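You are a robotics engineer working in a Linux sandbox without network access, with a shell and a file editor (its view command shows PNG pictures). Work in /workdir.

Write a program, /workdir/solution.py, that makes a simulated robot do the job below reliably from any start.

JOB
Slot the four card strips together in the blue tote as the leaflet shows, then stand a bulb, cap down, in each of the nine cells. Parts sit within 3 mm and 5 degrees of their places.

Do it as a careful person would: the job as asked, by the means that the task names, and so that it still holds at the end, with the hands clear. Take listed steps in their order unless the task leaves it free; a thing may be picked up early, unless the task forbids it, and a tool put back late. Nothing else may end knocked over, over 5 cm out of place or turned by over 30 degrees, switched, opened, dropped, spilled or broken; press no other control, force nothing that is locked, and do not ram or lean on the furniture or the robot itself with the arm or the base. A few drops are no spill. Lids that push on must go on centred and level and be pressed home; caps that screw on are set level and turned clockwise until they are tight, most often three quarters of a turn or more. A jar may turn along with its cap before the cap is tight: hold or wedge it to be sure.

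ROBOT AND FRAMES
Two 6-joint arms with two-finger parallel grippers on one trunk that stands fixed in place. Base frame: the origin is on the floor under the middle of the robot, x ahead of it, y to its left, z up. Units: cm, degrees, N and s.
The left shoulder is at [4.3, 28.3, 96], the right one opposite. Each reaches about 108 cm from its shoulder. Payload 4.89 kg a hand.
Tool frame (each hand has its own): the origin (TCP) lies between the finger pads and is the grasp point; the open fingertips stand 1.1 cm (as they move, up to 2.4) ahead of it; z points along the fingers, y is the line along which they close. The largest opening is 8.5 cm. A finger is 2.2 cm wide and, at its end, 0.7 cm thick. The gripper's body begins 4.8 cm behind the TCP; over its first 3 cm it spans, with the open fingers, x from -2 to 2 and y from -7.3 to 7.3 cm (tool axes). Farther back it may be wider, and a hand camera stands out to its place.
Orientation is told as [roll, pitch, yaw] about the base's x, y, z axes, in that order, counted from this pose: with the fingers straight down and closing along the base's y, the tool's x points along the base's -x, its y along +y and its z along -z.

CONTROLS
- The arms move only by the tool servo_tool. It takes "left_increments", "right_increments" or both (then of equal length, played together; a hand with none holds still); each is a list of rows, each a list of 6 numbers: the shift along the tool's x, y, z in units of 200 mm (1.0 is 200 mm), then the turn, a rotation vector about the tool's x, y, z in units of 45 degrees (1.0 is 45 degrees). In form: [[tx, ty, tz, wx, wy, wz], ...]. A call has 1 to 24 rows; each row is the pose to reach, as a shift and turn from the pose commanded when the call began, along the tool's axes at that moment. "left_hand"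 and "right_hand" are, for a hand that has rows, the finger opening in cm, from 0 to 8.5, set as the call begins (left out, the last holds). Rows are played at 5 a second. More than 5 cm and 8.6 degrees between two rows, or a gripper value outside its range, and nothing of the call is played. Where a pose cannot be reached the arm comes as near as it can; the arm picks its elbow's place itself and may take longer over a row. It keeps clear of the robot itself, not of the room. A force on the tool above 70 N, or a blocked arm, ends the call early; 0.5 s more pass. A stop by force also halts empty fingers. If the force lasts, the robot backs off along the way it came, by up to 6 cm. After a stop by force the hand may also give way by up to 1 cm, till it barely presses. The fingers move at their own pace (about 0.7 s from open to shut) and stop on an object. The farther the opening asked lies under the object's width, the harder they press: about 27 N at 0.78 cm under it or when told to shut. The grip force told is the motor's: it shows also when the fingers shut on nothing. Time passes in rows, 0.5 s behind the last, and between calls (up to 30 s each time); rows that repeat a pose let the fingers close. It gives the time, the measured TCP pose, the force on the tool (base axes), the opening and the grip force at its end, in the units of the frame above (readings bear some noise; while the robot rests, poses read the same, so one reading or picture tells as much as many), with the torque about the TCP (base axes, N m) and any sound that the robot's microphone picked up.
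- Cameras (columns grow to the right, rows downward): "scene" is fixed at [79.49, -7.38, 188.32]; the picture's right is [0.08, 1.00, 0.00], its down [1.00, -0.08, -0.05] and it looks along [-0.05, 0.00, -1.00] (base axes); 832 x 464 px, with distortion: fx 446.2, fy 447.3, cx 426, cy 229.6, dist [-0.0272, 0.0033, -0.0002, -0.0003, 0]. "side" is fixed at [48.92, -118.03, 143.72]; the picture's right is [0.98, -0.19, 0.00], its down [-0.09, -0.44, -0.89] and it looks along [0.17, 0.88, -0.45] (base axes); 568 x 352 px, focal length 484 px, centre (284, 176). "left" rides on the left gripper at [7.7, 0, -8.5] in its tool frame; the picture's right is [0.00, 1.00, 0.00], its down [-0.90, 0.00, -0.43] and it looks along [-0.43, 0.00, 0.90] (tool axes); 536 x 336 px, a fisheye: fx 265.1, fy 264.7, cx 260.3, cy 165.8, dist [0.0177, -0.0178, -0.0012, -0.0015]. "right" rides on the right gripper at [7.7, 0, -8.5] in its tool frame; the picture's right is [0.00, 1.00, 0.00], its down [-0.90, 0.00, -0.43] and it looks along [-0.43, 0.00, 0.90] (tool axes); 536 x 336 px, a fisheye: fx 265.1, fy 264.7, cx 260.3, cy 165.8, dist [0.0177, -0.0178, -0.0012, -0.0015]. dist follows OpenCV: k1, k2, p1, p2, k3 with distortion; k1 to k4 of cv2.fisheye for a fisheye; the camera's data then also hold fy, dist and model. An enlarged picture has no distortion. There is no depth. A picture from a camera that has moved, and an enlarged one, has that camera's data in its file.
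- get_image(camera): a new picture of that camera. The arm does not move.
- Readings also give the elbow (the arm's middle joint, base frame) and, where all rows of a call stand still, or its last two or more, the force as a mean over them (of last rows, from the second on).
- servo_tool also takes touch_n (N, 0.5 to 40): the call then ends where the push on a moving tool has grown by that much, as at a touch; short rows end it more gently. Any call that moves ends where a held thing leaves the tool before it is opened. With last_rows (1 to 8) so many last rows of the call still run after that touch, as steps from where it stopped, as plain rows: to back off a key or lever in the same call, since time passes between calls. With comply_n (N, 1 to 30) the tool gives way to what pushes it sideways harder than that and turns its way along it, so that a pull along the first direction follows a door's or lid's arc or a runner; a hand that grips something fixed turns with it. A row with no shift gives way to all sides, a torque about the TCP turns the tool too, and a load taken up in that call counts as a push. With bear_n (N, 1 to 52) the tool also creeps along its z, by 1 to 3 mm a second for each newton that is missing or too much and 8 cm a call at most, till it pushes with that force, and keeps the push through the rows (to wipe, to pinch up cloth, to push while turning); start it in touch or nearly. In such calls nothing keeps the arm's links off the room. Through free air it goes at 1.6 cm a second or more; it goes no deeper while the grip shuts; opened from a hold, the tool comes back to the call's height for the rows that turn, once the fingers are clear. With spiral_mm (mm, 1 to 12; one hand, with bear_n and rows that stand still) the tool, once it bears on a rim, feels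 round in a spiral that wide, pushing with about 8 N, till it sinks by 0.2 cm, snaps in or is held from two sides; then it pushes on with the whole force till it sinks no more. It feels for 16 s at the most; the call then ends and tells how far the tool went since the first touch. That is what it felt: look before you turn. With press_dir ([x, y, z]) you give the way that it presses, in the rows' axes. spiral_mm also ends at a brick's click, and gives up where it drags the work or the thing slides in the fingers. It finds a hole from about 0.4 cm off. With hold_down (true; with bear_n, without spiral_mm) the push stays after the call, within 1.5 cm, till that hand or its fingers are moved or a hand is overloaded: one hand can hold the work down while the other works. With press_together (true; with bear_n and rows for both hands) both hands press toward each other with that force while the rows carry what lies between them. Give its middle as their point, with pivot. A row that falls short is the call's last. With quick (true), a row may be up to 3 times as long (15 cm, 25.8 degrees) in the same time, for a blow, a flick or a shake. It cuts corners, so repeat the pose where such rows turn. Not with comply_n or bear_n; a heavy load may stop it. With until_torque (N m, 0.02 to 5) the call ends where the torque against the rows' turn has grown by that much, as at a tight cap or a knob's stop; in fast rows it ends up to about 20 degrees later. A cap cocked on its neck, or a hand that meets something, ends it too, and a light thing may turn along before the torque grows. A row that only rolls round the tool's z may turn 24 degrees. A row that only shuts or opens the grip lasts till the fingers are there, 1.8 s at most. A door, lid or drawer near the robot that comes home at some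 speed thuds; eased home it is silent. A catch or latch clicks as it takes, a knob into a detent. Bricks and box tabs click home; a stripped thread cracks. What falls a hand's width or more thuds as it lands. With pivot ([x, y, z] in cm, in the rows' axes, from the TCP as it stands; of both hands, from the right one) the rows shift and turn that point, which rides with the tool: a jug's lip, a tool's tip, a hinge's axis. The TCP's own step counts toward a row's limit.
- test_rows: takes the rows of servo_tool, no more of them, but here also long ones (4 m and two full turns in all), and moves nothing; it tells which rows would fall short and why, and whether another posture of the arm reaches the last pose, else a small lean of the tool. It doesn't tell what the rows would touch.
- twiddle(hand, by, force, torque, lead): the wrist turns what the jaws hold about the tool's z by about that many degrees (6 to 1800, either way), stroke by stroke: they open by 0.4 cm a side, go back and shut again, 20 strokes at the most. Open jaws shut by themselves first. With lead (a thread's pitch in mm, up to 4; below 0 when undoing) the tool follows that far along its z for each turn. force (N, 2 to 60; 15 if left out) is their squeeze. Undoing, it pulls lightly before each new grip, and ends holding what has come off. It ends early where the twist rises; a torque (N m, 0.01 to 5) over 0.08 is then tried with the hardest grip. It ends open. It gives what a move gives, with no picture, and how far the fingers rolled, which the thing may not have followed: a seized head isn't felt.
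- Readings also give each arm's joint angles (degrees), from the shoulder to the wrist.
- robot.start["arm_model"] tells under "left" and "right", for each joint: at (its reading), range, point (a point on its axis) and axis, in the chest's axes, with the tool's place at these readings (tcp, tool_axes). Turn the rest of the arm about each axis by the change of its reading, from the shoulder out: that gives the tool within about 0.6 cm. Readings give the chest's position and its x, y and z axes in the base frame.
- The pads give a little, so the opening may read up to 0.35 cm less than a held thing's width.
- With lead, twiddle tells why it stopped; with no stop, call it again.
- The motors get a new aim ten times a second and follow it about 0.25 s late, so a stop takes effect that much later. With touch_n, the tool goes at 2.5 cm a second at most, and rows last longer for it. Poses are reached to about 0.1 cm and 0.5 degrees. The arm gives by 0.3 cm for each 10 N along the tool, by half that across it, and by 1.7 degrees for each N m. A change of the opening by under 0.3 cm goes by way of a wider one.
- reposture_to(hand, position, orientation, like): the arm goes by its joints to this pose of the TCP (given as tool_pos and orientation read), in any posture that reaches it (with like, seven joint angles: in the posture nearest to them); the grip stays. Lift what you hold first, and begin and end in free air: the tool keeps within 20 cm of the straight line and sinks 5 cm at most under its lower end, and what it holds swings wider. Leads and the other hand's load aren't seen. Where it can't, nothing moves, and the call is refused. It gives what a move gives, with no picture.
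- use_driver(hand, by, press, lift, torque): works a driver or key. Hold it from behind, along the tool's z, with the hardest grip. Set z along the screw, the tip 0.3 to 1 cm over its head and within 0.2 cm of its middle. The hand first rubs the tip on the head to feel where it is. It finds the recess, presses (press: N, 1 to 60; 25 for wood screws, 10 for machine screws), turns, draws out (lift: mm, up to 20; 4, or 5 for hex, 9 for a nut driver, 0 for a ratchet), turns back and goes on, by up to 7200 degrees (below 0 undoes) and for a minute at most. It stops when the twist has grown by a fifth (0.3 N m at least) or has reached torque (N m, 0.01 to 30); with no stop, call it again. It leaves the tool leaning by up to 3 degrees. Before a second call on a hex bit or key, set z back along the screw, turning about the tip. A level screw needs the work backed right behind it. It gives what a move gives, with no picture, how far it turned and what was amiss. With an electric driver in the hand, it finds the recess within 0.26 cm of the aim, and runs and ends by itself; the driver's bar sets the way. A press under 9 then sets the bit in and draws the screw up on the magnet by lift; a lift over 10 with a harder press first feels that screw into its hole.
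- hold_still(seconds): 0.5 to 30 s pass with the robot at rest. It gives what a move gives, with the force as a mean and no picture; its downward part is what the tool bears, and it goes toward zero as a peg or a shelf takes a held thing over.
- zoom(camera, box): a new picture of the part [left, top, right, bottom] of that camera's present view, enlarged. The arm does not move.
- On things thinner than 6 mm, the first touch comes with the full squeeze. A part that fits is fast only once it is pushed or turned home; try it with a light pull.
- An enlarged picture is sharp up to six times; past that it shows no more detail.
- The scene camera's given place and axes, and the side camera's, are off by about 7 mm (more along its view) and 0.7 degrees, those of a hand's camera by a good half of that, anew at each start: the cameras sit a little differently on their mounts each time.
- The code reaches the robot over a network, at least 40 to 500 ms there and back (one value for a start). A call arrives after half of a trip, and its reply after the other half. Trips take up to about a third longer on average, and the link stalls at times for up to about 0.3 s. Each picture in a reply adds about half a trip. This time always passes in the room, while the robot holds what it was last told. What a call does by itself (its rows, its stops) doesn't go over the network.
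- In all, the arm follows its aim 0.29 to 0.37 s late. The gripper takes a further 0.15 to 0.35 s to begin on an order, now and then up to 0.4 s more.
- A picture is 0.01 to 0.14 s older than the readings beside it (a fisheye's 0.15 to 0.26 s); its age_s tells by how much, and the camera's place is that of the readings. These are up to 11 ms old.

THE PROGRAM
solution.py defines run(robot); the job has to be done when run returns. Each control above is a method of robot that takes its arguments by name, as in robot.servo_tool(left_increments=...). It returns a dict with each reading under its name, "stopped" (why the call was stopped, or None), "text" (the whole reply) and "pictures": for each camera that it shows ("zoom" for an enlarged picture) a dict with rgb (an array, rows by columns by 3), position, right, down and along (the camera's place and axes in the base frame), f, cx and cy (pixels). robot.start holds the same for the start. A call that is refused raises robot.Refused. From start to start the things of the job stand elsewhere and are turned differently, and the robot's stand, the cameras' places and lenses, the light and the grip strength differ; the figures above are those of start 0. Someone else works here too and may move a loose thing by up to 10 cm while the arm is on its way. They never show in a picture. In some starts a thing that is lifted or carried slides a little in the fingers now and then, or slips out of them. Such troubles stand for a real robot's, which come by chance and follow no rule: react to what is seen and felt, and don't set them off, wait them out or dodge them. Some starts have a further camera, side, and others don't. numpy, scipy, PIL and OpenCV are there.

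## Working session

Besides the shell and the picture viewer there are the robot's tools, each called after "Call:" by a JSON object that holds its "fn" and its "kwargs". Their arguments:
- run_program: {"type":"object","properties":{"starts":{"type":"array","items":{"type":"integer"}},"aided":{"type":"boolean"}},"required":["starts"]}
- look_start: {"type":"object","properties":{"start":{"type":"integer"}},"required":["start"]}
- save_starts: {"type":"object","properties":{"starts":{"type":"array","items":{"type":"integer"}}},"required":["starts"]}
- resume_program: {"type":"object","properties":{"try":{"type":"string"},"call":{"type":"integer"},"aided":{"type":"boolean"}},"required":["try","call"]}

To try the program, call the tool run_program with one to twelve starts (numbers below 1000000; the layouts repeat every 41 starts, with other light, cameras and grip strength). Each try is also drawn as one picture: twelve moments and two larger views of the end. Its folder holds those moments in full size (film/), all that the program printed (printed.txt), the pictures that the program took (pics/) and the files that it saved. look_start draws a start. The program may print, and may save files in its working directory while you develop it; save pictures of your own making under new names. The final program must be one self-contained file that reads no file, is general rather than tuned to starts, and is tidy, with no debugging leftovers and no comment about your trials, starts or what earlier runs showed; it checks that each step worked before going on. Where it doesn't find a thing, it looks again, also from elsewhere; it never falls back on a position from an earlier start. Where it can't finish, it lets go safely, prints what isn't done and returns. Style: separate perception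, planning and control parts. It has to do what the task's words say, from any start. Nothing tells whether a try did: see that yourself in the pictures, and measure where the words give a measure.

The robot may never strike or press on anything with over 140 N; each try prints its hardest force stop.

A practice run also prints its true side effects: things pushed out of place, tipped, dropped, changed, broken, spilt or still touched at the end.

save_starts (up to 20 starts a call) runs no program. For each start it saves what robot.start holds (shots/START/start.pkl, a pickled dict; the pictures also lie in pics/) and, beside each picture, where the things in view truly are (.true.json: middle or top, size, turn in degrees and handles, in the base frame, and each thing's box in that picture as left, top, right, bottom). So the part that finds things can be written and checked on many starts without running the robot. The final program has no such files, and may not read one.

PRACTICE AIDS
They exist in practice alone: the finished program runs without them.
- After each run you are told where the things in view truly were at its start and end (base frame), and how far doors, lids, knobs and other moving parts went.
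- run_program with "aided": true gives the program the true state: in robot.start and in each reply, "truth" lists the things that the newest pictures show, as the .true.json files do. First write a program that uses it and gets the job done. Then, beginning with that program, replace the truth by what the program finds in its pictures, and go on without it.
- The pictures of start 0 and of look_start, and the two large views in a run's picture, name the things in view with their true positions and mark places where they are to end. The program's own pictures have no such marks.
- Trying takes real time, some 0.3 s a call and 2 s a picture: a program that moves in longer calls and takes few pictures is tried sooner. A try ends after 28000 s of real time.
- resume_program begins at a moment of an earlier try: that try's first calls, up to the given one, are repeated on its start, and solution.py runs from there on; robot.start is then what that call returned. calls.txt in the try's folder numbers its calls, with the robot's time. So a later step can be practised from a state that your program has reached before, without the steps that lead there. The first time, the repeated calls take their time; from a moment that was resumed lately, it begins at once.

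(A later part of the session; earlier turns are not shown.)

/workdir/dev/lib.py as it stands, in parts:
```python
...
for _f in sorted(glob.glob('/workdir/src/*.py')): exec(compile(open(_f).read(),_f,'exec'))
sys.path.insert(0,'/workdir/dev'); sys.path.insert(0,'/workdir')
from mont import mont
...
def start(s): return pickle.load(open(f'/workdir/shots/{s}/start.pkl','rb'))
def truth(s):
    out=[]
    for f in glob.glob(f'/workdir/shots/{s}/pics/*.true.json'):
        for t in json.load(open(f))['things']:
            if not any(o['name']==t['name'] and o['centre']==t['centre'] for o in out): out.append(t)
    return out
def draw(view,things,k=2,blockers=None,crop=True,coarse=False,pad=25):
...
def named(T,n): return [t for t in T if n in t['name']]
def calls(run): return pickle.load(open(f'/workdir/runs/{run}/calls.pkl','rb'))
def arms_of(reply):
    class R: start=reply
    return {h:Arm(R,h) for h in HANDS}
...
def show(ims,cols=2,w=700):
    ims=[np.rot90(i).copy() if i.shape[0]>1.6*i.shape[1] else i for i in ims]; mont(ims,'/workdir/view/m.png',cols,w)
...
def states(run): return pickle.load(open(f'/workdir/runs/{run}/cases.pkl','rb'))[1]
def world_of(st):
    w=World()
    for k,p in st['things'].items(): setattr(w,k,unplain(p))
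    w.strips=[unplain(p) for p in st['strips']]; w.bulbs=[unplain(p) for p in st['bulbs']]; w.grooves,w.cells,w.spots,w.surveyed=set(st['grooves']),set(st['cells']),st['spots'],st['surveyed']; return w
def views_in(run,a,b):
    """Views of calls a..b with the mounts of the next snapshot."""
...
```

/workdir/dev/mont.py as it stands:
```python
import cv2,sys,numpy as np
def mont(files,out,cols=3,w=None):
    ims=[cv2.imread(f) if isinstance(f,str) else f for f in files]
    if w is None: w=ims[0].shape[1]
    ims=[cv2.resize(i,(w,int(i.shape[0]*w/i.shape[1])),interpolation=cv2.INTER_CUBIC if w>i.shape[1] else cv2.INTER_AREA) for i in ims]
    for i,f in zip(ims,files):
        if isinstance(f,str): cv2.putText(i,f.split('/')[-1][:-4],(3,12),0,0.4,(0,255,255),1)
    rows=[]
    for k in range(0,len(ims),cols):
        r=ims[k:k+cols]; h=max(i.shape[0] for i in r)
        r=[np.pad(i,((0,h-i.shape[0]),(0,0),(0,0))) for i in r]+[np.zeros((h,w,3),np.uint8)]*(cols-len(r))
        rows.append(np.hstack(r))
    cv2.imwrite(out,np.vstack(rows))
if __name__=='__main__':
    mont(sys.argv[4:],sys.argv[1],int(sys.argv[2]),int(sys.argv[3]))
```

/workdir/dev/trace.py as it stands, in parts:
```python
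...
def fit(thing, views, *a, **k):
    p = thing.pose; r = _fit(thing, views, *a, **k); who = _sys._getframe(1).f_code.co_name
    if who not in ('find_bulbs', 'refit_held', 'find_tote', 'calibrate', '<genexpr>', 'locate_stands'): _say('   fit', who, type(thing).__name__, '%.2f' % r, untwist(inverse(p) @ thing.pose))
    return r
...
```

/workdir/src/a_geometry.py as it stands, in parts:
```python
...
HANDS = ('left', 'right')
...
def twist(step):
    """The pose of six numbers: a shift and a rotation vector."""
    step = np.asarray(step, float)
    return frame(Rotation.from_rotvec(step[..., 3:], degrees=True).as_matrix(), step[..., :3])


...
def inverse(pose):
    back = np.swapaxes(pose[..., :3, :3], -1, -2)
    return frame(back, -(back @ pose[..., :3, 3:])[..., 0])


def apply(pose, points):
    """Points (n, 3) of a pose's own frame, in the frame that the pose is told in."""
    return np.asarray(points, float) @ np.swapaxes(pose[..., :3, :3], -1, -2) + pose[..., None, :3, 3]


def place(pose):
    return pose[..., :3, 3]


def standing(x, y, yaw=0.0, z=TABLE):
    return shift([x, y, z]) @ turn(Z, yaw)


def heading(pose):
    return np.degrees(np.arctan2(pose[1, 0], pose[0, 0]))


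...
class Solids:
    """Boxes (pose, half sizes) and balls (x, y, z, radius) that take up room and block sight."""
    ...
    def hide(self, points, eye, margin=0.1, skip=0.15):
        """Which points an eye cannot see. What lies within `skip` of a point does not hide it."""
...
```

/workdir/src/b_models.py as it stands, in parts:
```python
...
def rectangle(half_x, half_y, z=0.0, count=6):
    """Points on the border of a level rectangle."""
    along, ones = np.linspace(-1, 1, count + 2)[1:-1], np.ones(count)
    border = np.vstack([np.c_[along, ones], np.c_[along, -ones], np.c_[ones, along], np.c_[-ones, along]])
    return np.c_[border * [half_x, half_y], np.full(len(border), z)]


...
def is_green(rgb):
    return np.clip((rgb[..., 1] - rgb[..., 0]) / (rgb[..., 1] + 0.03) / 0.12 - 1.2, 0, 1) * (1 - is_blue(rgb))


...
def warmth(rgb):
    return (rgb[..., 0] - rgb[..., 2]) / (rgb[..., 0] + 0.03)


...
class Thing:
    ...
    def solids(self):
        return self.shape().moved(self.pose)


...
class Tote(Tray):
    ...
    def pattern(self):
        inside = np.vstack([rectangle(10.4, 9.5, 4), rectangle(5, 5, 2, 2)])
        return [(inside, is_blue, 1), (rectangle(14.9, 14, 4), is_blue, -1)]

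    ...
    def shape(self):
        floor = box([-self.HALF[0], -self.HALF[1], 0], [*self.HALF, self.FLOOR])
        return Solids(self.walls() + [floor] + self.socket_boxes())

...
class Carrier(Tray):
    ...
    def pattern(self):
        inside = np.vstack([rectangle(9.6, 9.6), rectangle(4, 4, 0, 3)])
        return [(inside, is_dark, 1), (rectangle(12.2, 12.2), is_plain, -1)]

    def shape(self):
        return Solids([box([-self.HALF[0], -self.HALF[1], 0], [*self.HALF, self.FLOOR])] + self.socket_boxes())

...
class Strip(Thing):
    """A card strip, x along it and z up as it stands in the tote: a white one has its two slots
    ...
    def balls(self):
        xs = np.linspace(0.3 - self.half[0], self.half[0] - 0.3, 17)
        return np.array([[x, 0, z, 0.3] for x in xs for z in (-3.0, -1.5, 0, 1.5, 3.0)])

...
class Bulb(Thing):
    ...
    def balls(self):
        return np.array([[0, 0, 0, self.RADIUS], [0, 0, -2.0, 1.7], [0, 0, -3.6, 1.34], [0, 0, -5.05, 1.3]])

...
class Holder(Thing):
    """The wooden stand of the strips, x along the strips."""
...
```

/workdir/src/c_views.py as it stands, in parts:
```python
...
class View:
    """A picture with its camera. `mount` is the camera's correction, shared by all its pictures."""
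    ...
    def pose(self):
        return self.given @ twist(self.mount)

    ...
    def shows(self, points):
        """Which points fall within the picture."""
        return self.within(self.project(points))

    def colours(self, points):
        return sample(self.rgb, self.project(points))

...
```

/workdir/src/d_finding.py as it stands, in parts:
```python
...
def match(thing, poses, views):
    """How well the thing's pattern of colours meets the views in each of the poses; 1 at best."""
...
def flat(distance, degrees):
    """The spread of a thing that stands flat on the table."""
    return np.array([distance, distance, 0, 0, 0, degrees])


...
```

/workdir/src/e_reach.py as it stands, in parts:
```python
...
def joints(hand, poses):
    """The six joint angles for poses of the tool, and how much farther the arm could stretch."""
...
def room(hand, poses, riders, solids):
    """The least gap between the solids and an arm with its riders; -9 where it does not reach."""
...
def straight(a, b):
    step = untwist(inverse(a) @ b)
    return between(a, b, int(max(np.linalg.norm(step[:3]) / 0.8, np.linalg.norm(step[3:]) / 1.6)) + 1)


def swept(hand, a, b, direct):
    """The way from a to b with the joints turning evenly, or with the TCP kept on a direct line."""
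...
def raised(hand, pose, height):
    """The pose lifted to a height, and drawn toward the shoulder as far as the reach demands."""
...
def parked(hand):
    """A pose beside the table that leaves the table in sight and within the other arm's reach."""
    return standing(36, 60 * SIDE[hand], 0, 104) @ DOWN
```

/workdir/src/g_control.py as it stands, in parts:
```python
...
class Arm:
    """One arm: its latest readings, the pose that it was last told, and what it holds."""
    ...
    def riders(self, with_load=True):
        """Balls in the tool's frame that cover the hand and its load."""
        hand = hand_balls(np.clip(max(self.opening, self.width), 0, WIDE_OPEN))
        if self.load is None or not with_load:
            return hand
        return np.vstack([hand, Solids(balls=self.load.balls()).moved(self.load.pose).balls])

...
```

View /workdir/view/m.png

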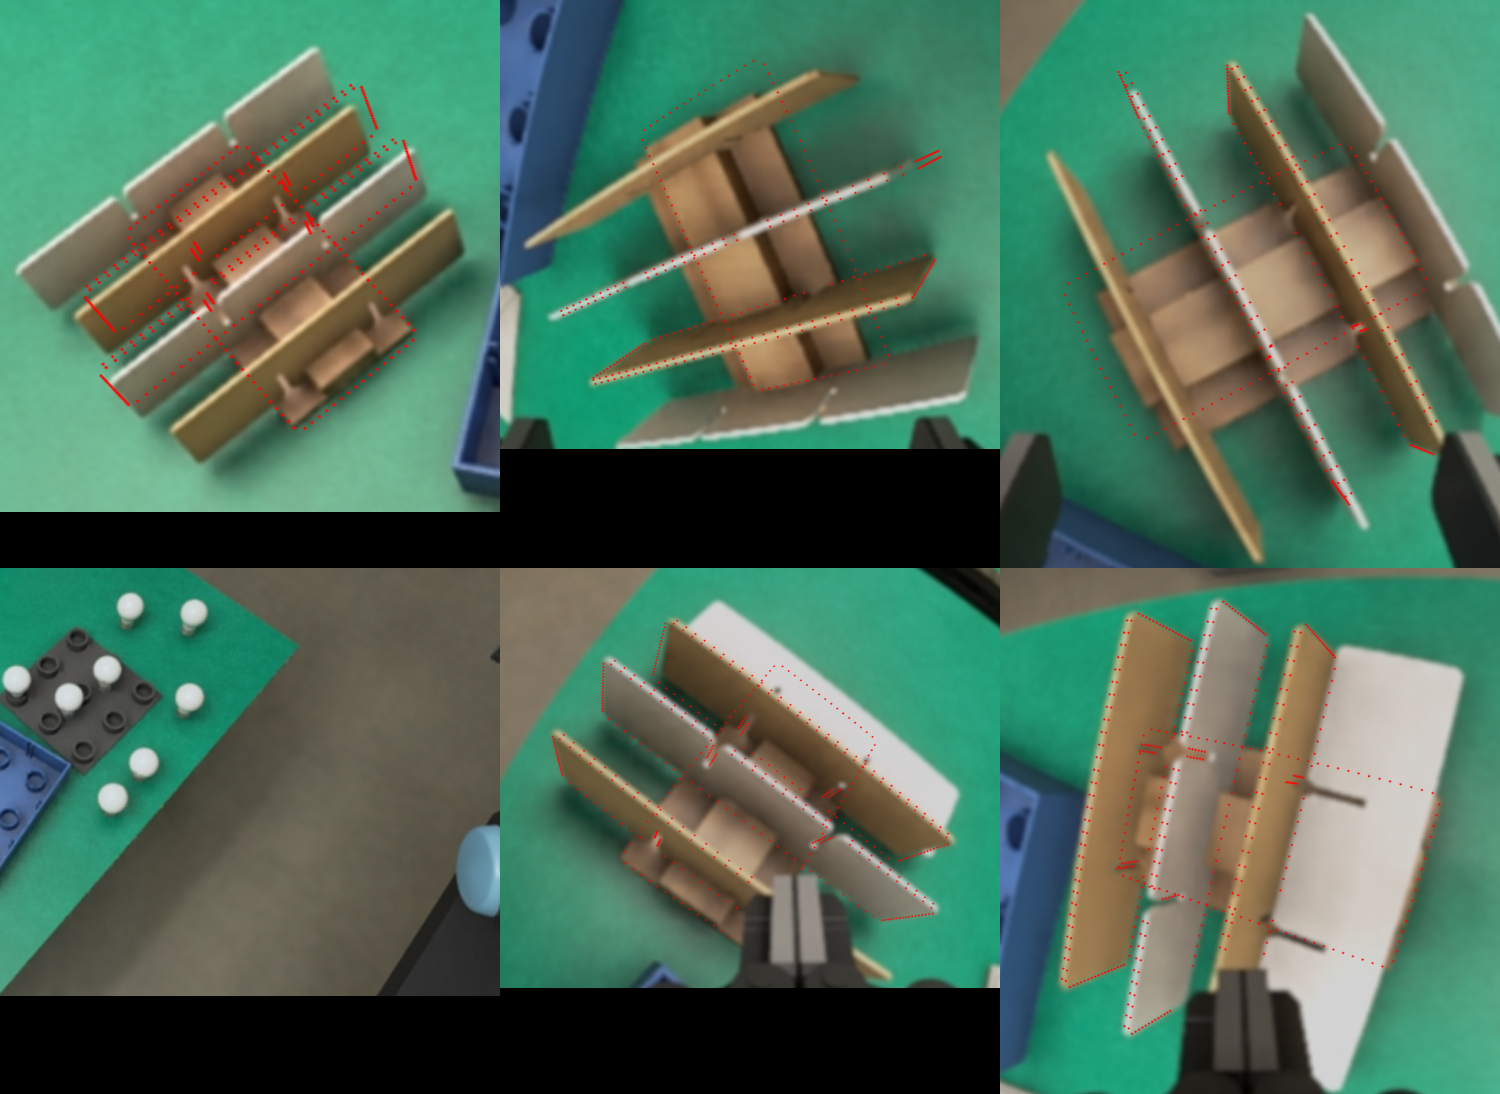

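```bash
cd /workdir/dev && python3 - <<'EOF'
from lib import *
ims=[]
for s in (36,33):
    V,w=views_in(f'011_start{s}',0,20); v=V[0]; T=truth(s); print(s,v.size,place(v.pose),v.focal,v.mount,v.fisheye,v.distortion)
    S=[Strip(t['name'].split()[0],standing(*t['centre'][:2],t['yaw'],t['centre'][2])) for t in named(T,'partition')]
    ims.append(draw(v,S+[w.tote,w.carrier]+w.bulbs,2,pad=20))
    h=Holder(standing(*np.mean([place(x.pose) for x in S],0)[:2],heading(S[0].pose))); print(match(h,h.pose[None],[v]))
show(ims,2,780)
EOF
sed -n '30,36p' ../runs/011_start10/calls.txt | cut -c1-200; python3 - <<'EOF'
import sys; sys.path.insert(0,'/workdir/dev')
from lib import *
L=calls('011_start10')
for i in (33,34): print(L[i][2]['text'][:330].replace('\n',' | '))
EOF
```

```text
36 [832 464] [ 35.77  -5.61 180.95] [610.9 612.4] [ 0.17  0.01 -0.33  0.32  0.3  -0.14] False [-0.03  0.   -0.   -0.    0.  ]
[0.73]
33 [832 464] [ 51.65  24.55 182.88] [473.3 474.5] [ 0.03 -0.08  0.48 -0.15  0.36 -0.24] False [-0.03  0.   -0.   -0.    0.  ]
[0.16]
30 79.4 s servo_tool
31 82.5 s servo_tool
32 84.0 s servo_tool
33 85.4 s servo_tool
34 87.6 s servo_tool
35 90.5 s servo_tool
36 94.6 s servo_tool
t: 85.4 | left_tool_pos: [77.52, 42.31, 83.35] | left_orientation: [-0.3, -0.1, -10.7] | left_contact_force: [0.0, 0.6, 0.0] | left_torque: [-0.01, 0.01, 0.03] | left_gripper_width: 0.28 | left_finger_force: 19.0 | left_joint angles: [-11.1, 39.8, 0.0, 82.7, 122.5, 89.7, -21.9] | left_elbow: [32.88, 46.25, 128.5] | right_tool_pos: [86.43, -46.92,
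t: 87.6 | left_tool_pos: [78.33, 33.36, 91.61] | left_orientation: [-0.3, 1.2, -12.7] | left_contact_force: [0.2, -0.7, 0.4] | left_torque: [0.07, 0.02, -0.01] | left_gripper_width: 0.01 | left_finger_force: 19.4 | left_joint angles: [-3.8, 36.9, 0.0, 74.0, 109.7, 90.0, -16.6] | left_elbow: [31.48, 43.11, 129.98] | right_tool_pos: [86.41, -47.05,
```

View /workdir/view/m.png

```text
The path /workdir/view/m.png does not exist. Please provide a valid path.
```

```bash
cd /workdir/dev && sed -i '/^if os.path.exists(.\/workdir\/view\/m.png/d' lib.py && python3 - <<'EOF'
from lib import *
ims=[]
for s in (36,33):
    V,w=views_in(f'011_start{s}',0,20); v=V[0]; T=truth(s)
    S=[Strip(t['name'].split()[0],standing(*t['centre'][:2],t['yaw'],t['centre'][2])) for t in named(T,'partition')]
    ims.append(draw(v,S+[w.tote,w.carrier]+w.bulbs,2,pad=20))
show(ims,2,780)
EOF
```

```text
(no output)
```

View /workdir/view/m.png

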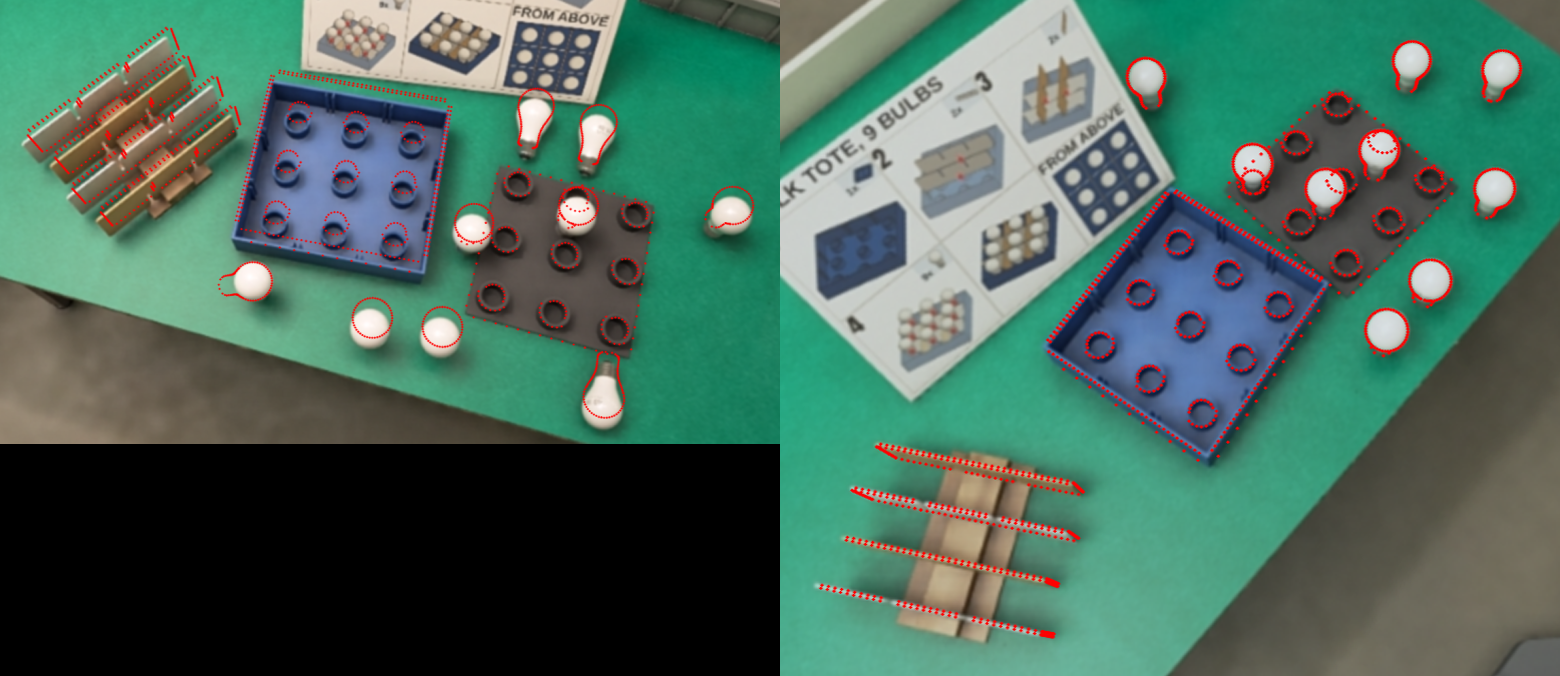

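```bash
cd /workdir/dev && cat > t_col.py <<'EOF'
from t_plan import *
def scene_cal(s):
    v=View(start(s)['pictures']['scene'],np.zeros(6)); T=truth(s); t=named(T,'tote')[0]
    return v,T,Tote(standing(*t['centre'][:2],t['yaw']))
R=collections.defaultdict(list)
for s in range(60):
    v,T,tote=scene_cal(s)
    best=None
    for dx,dy in itertools.product((-1.5,0,1.5),repeat=2):
        v.mount[:]=[dx,dy,0,0,0,0]; sup=fit(tote,[v],flat(0,0),(1.2,.6,.3,.2),mounts=[v.mount],mount_spread=[1.5,1.5,1.2,.7,.7,.7])
        if best is None or sup>best[0]: best=sup,v.mount.copy()
    v.mount[:]=best[1]
    if best[0]<.6: continue
    S=[Strip(t['name'].split()[0],standing(*t['centre'][:2],t['yaw'],t['centre'][2])) for t in named(T,'partition')]
    h=Holder(standing(*np.mean([place(x.pose) for x in S],0)[:2],heading(S[0].pose))); eye=place(v.pose); A=arms_of(start(s)); B=A['left'].solids()+A['right'].solids()
    def add(k,p,blk):
        p=p[~(blk+B).hide(p,eye)&v.shows(p)]
        if len(p)>3: R[k].append(np.median(v.colours(p),0))
    allS=sum((x.solids() for x in S),Solids())
    add('wood',apply(h.pose,np.vstack([rectangle(1,8,2.6,12),rectangle(3.5,8,.8,12)])),allS)
    for x in S:
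        e=apply(inverse(x.pose),[eye])[0]
        if abs(e[1])>.2*np.linalg.norm(e): add(x.colour+' face',apply(x.pose,x.pattern()[0][0]),sum((o.solids() for o in S if o is not x),h.solids()))
    add('bulb',np.array([np.array(t['centre'])+2*Z for t in named(T,'pearl') if t['tilt']<1]),Solids())
    R['table'].append(np.median(v.rgb[is_green(v.rgb)>.9],0))
for k,c in R.items():
    c=np.array(c); q=[0,5,50,95,100]; print(k,len(c),'R',np.percentile(c[:,0],q),'warm',np.percentile(warmth(c),q),'(G-R)/G',np.percentile((c[:,1]-c[:,0])/(c[:,1]+.03),q))
EOF
time python3 t_col.py
```

```text
wood 60 R [0.37 0.42 0.52 0.63 0.76] warm [0.12 0.31 0.39 0.44 0.49] (G-R)/G [-0.41 -0.31 -0.23 -0.18 -0.01]
white face 88 R [0.39 0.43 0.5  0.58 0.61] warm [0.1  0.13 0.19 0.27 0.32] (G-R)/G [-0.15 -0.11 -0.04  0.02  0.03]
brown face 77 R [0.37 0.38 0.45 0.52 0.54] warm [0.35 0.37 0.43 0.48 0.5 ] (G-R)/G [-0.27 -0.25 -0.18 -0.1  -0.05]
bulb 60 R [0.62 0.82 0.95 1.05 1.09] warm [-0.05 -0.03  0.01  0.1   0.2 ] (G-R)/G [-0.13 -0.05 -0.    0.03  0.03]
table 60 R [0.14 0.15 0.18 0.24 0.26] warm [-1.86 -1.79 -1.34 -0.81 -0.7 ] (G-R)/G [0.56 0.58 0.67 0.72 0.73]
real	0m36.294s
user	0m36.016s
sys	0m0.332s
```

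```bash
cd /workdir/dev && python3 - <<'EOF'
from lib import *
L=calls('011_start36')
for i in (169,170,171):
    n,k,r,_=L[i]; print(i,n,[ (a,np.shape(b)) for a,b in k.items()]); 
    if 'left_tool_pos' in r: print('  ',r['left_tool_pos'],r['left_joint angles'],r['right_tool_pos'],r['right_joint angles'],r['text'][r['text'].index('chest axes')+70:][:300].replace('\n',' | '))
st=[s for s in states('011_start1') if s['i']<=89][-1]; w=world_of(st); L=calls('011_start1'); last=[r for n,k,r,_ in L[:90] if 'left_tool_pos' in r][-1]; A=arms_of(last)
for h in HANDS: print(h,place(A[h].pose),A[h].pose[:3,2],joints(h,A[h].pose)[0].round())
R=A['right']; o=A['left'].solids(); o.balls[:,3]+=1
print(room('right',R.pose[None],R.riders(),o),room('right',R.pose[None],R.riders(),w.solids()))
for H in (0,98,107,122):
  for d in (True,False):
    a,b=raised('right',R.pose,H),raised('right',parked('right'),H); p=np.concatenate([straight(R.pose,a),swept('right',a,b,d),straight(b,parked('right'))]); print(H,d,room('right',p,R.riders(),o).min().round(1),room('right',p,R.riders(),w.solids()).min().round(1))
EOF
grep -A3 -B6 "fell short" ../runs/011_start36/log.txt | cut -c1-150
```

```text
169 servo_tool [('right_increments', (7, 6))]
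   [35.98, 59.93, 104.01] [-53.5, -22.6, 0.0, 122.9, 100.4, 90.0, -53.3] [35.95, -60.03, 103.98] [-53.7, -22.6, 0.0, 123.0, 100.5, 89.8, -53.7] , 1.0]]
170 servo_tool [('left_increments', (13, 6))]
   [41.62, 11.19, 95.55] [39.2, 6.1, 0.0, 117.5, 123.2, 119.8, -58.1] [35.96, -60.0, 103.91] [-53.5, -22.5, 0.0, 123.0, 100.5, 90.1, -53.5] 
171 servo_tool [('left_increments', (15, 6))]
   [45.49, -22.88, 89.93] [62.1, 45.0, 0.0, 82.0, 144.5, 137.7, -105.7] [35.95, -60.0, 103.91] [-53.5, -22.5, 0.0, 123.0, 100.5, 90.1, -53.5] 
left [79.59  6.39 87.76] [-0.   -0.01 -1.  ] [ 16.  51.  55. 106.  89. -85.]
right [71.26  6.54 88.76] [ 0.71  0.   -0.71] [ 34.  45.  87. 172. 113.  25.]
[2.41] [4.]
0 True 2.2 4.0
0 False -1.4 4.0
98 True -3.1 4.0
98 False -3.1 4.0
107 True -5.5 4.0
107 False -6.2 4.0
122 True -5.5 4.0
122 False -5.5 4.0
158  416.0    follow left free left [ 0.   -0.02 -0.24] F [-1.6  1.8  3.5]
162  420.4    fit is_home Strip 0.88 [ 0.01  0.05 -0.04 -0.07 -0.41 -0.08]
162  420.4    share 0.69
162  420.4 PUT strip [('brown', -1), ('brown', 1), ('white', -1), ('white', 1)]
167  433.9 closer Bulb [ 54.38 -33.49  76.38] yaw -89.2 tilt 76.0 err [ 0.09  0.04 -0.09] true yaw 100.0 tilt 78
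167  433.9 TAKE left Bulb [ 54.38 -33.49  76.38] yaw -89.2 tilt 76.0 err [ 0.09  0.04 -0.09] true yaw 100.0 tilt 78 tool tilt 56 lean 20 open 6.5
171  447.5 SETBACK in follow the left arm stopped: it fell short
179  464.5    fit locate_tote Tote 0.99 [-0.04 -0.02  0.   -0.    0.    0.1 ]
179  464.5    fit is_home Strip 0.83 [ 0.03 -0.11 -0.21  0.35 -0.2   0.02]
179  464.5    fit is_home Strip 0.71 [ 0.07 -0.04  0.11 -0.4  -0.73  0.03]
```

```bash
cd /workdir/dev && python3 - <<'EOF'
from lib import *
L=calls('011_start36'); n,k,r,_=L[171]; t=r['text']; print(t[:150].replace('\n',' | '),'...',t[-330:].replace('\n',' | '), list(r))
A=arms_of(L[170][2])['left']; P=A.pose@twist(np.array(k['left_increments'])*Arm.ROW_UNITS); print(np.c_[place(P),joints('left',P)[0],joints('left',P)[1]].round()[::2])
mx=np.zeros((2,6))+[[999],[-999]]
for run in glob.glob('/workdir/runs/01*/calls.pkl'):
    for n,k,r,_ in calls(run.split('/')[-2]):
        for h in HANDS:
            if h+'_joint angles' in r: q=np.delete(r[h+'_joint angles'],2); mx=np.array([np.minimum(mx[0],q),np.maximum(mx[1],q)])
print(mx); print([ (j['range']) for j in L[0][2]['arm_model']['left']['joints']] if 'joints' in L[0][2]['arm_model']['left'] else L[0][2]['arm_model']['left'].keys())
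EOF
```

```text
t: 447.5 | left_tool_pos: [45.49, -22.88, 89.93] | left_orientation: [8.7, 49.5, -156.0] | left_contact_force: [0.2, -0.4, 0.0] | left_torque: [0.03, -0.02, 0 ... -0.01, -0.01] | right_gripper_width: 8.5 | right_finger_force: 0.1 | right_joint angles: [-53.5, -22.5, 0.0, 123.0, 100.5, 90.1, -53.5] | right_elbow: [-3.17, -28.73, 135.36] | left joints allow a turn about the tool's z of: [60.0, -280.0] | chest position: [-0.01, 0.01, 96.01] | chest axes: [[1.0, 0.0, 0.0], [0.0, 1.0, 0.0], [0.0, 0.0, 1.0]] ['stopped', 'text', 't', 'left_tool_pos', 'left_orientation', 'left_contact_force', 'left_torque', 'left_gripper_width', 'left_finger_force', 'left_joint angles', 'left_elbow', 'left hand out of reach, approached as far as the arm can', 'right_tool_pos', 'right_orientation', 'right_contact_force', 'right_torque', 'right_gripper_width', 'right_finger_force', 'right_joint angles', 'right_elbow', "left joints allow a turn about the tool's z of", 'chest position', 'chest axes', 'truth', 'pictures']
[[  42.    7.   95.   43.   11.  114.  125.  122.  -62.   37.]
 [  43.   -1.   94.   51.   20.  107.  128.  127.  -71.   33.]
 [  44.   -9.   92.   56.   30.   98.  133.  132.  -82.   28.]
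 [  45.  -18.   91.   60.   39.   88.  140.  136.  -97.   23.]
 [  46.  -27.   89.   63.   50.   76.  149.  138. -114.   17.]
 [  47.  -34.   86.   65.   60.   65.  157.  139. -129.   13.]
 [  47.  -34.   82.   65.   64.   64.  160.  139. -129.   12.]
 [  47.  -34.   82.   65.   64.   64.  160.  139. -129.   12.]]
[[ -54.6  -23.8   11.3   48.5   35.1 -168.4]
 [  62.1   80.3  135.7  233.4  137.7  169.7]]
dict_keys(['at', 'range', 'point', 'axis', 'slides', 'tcp', 'tool_axes'])
```

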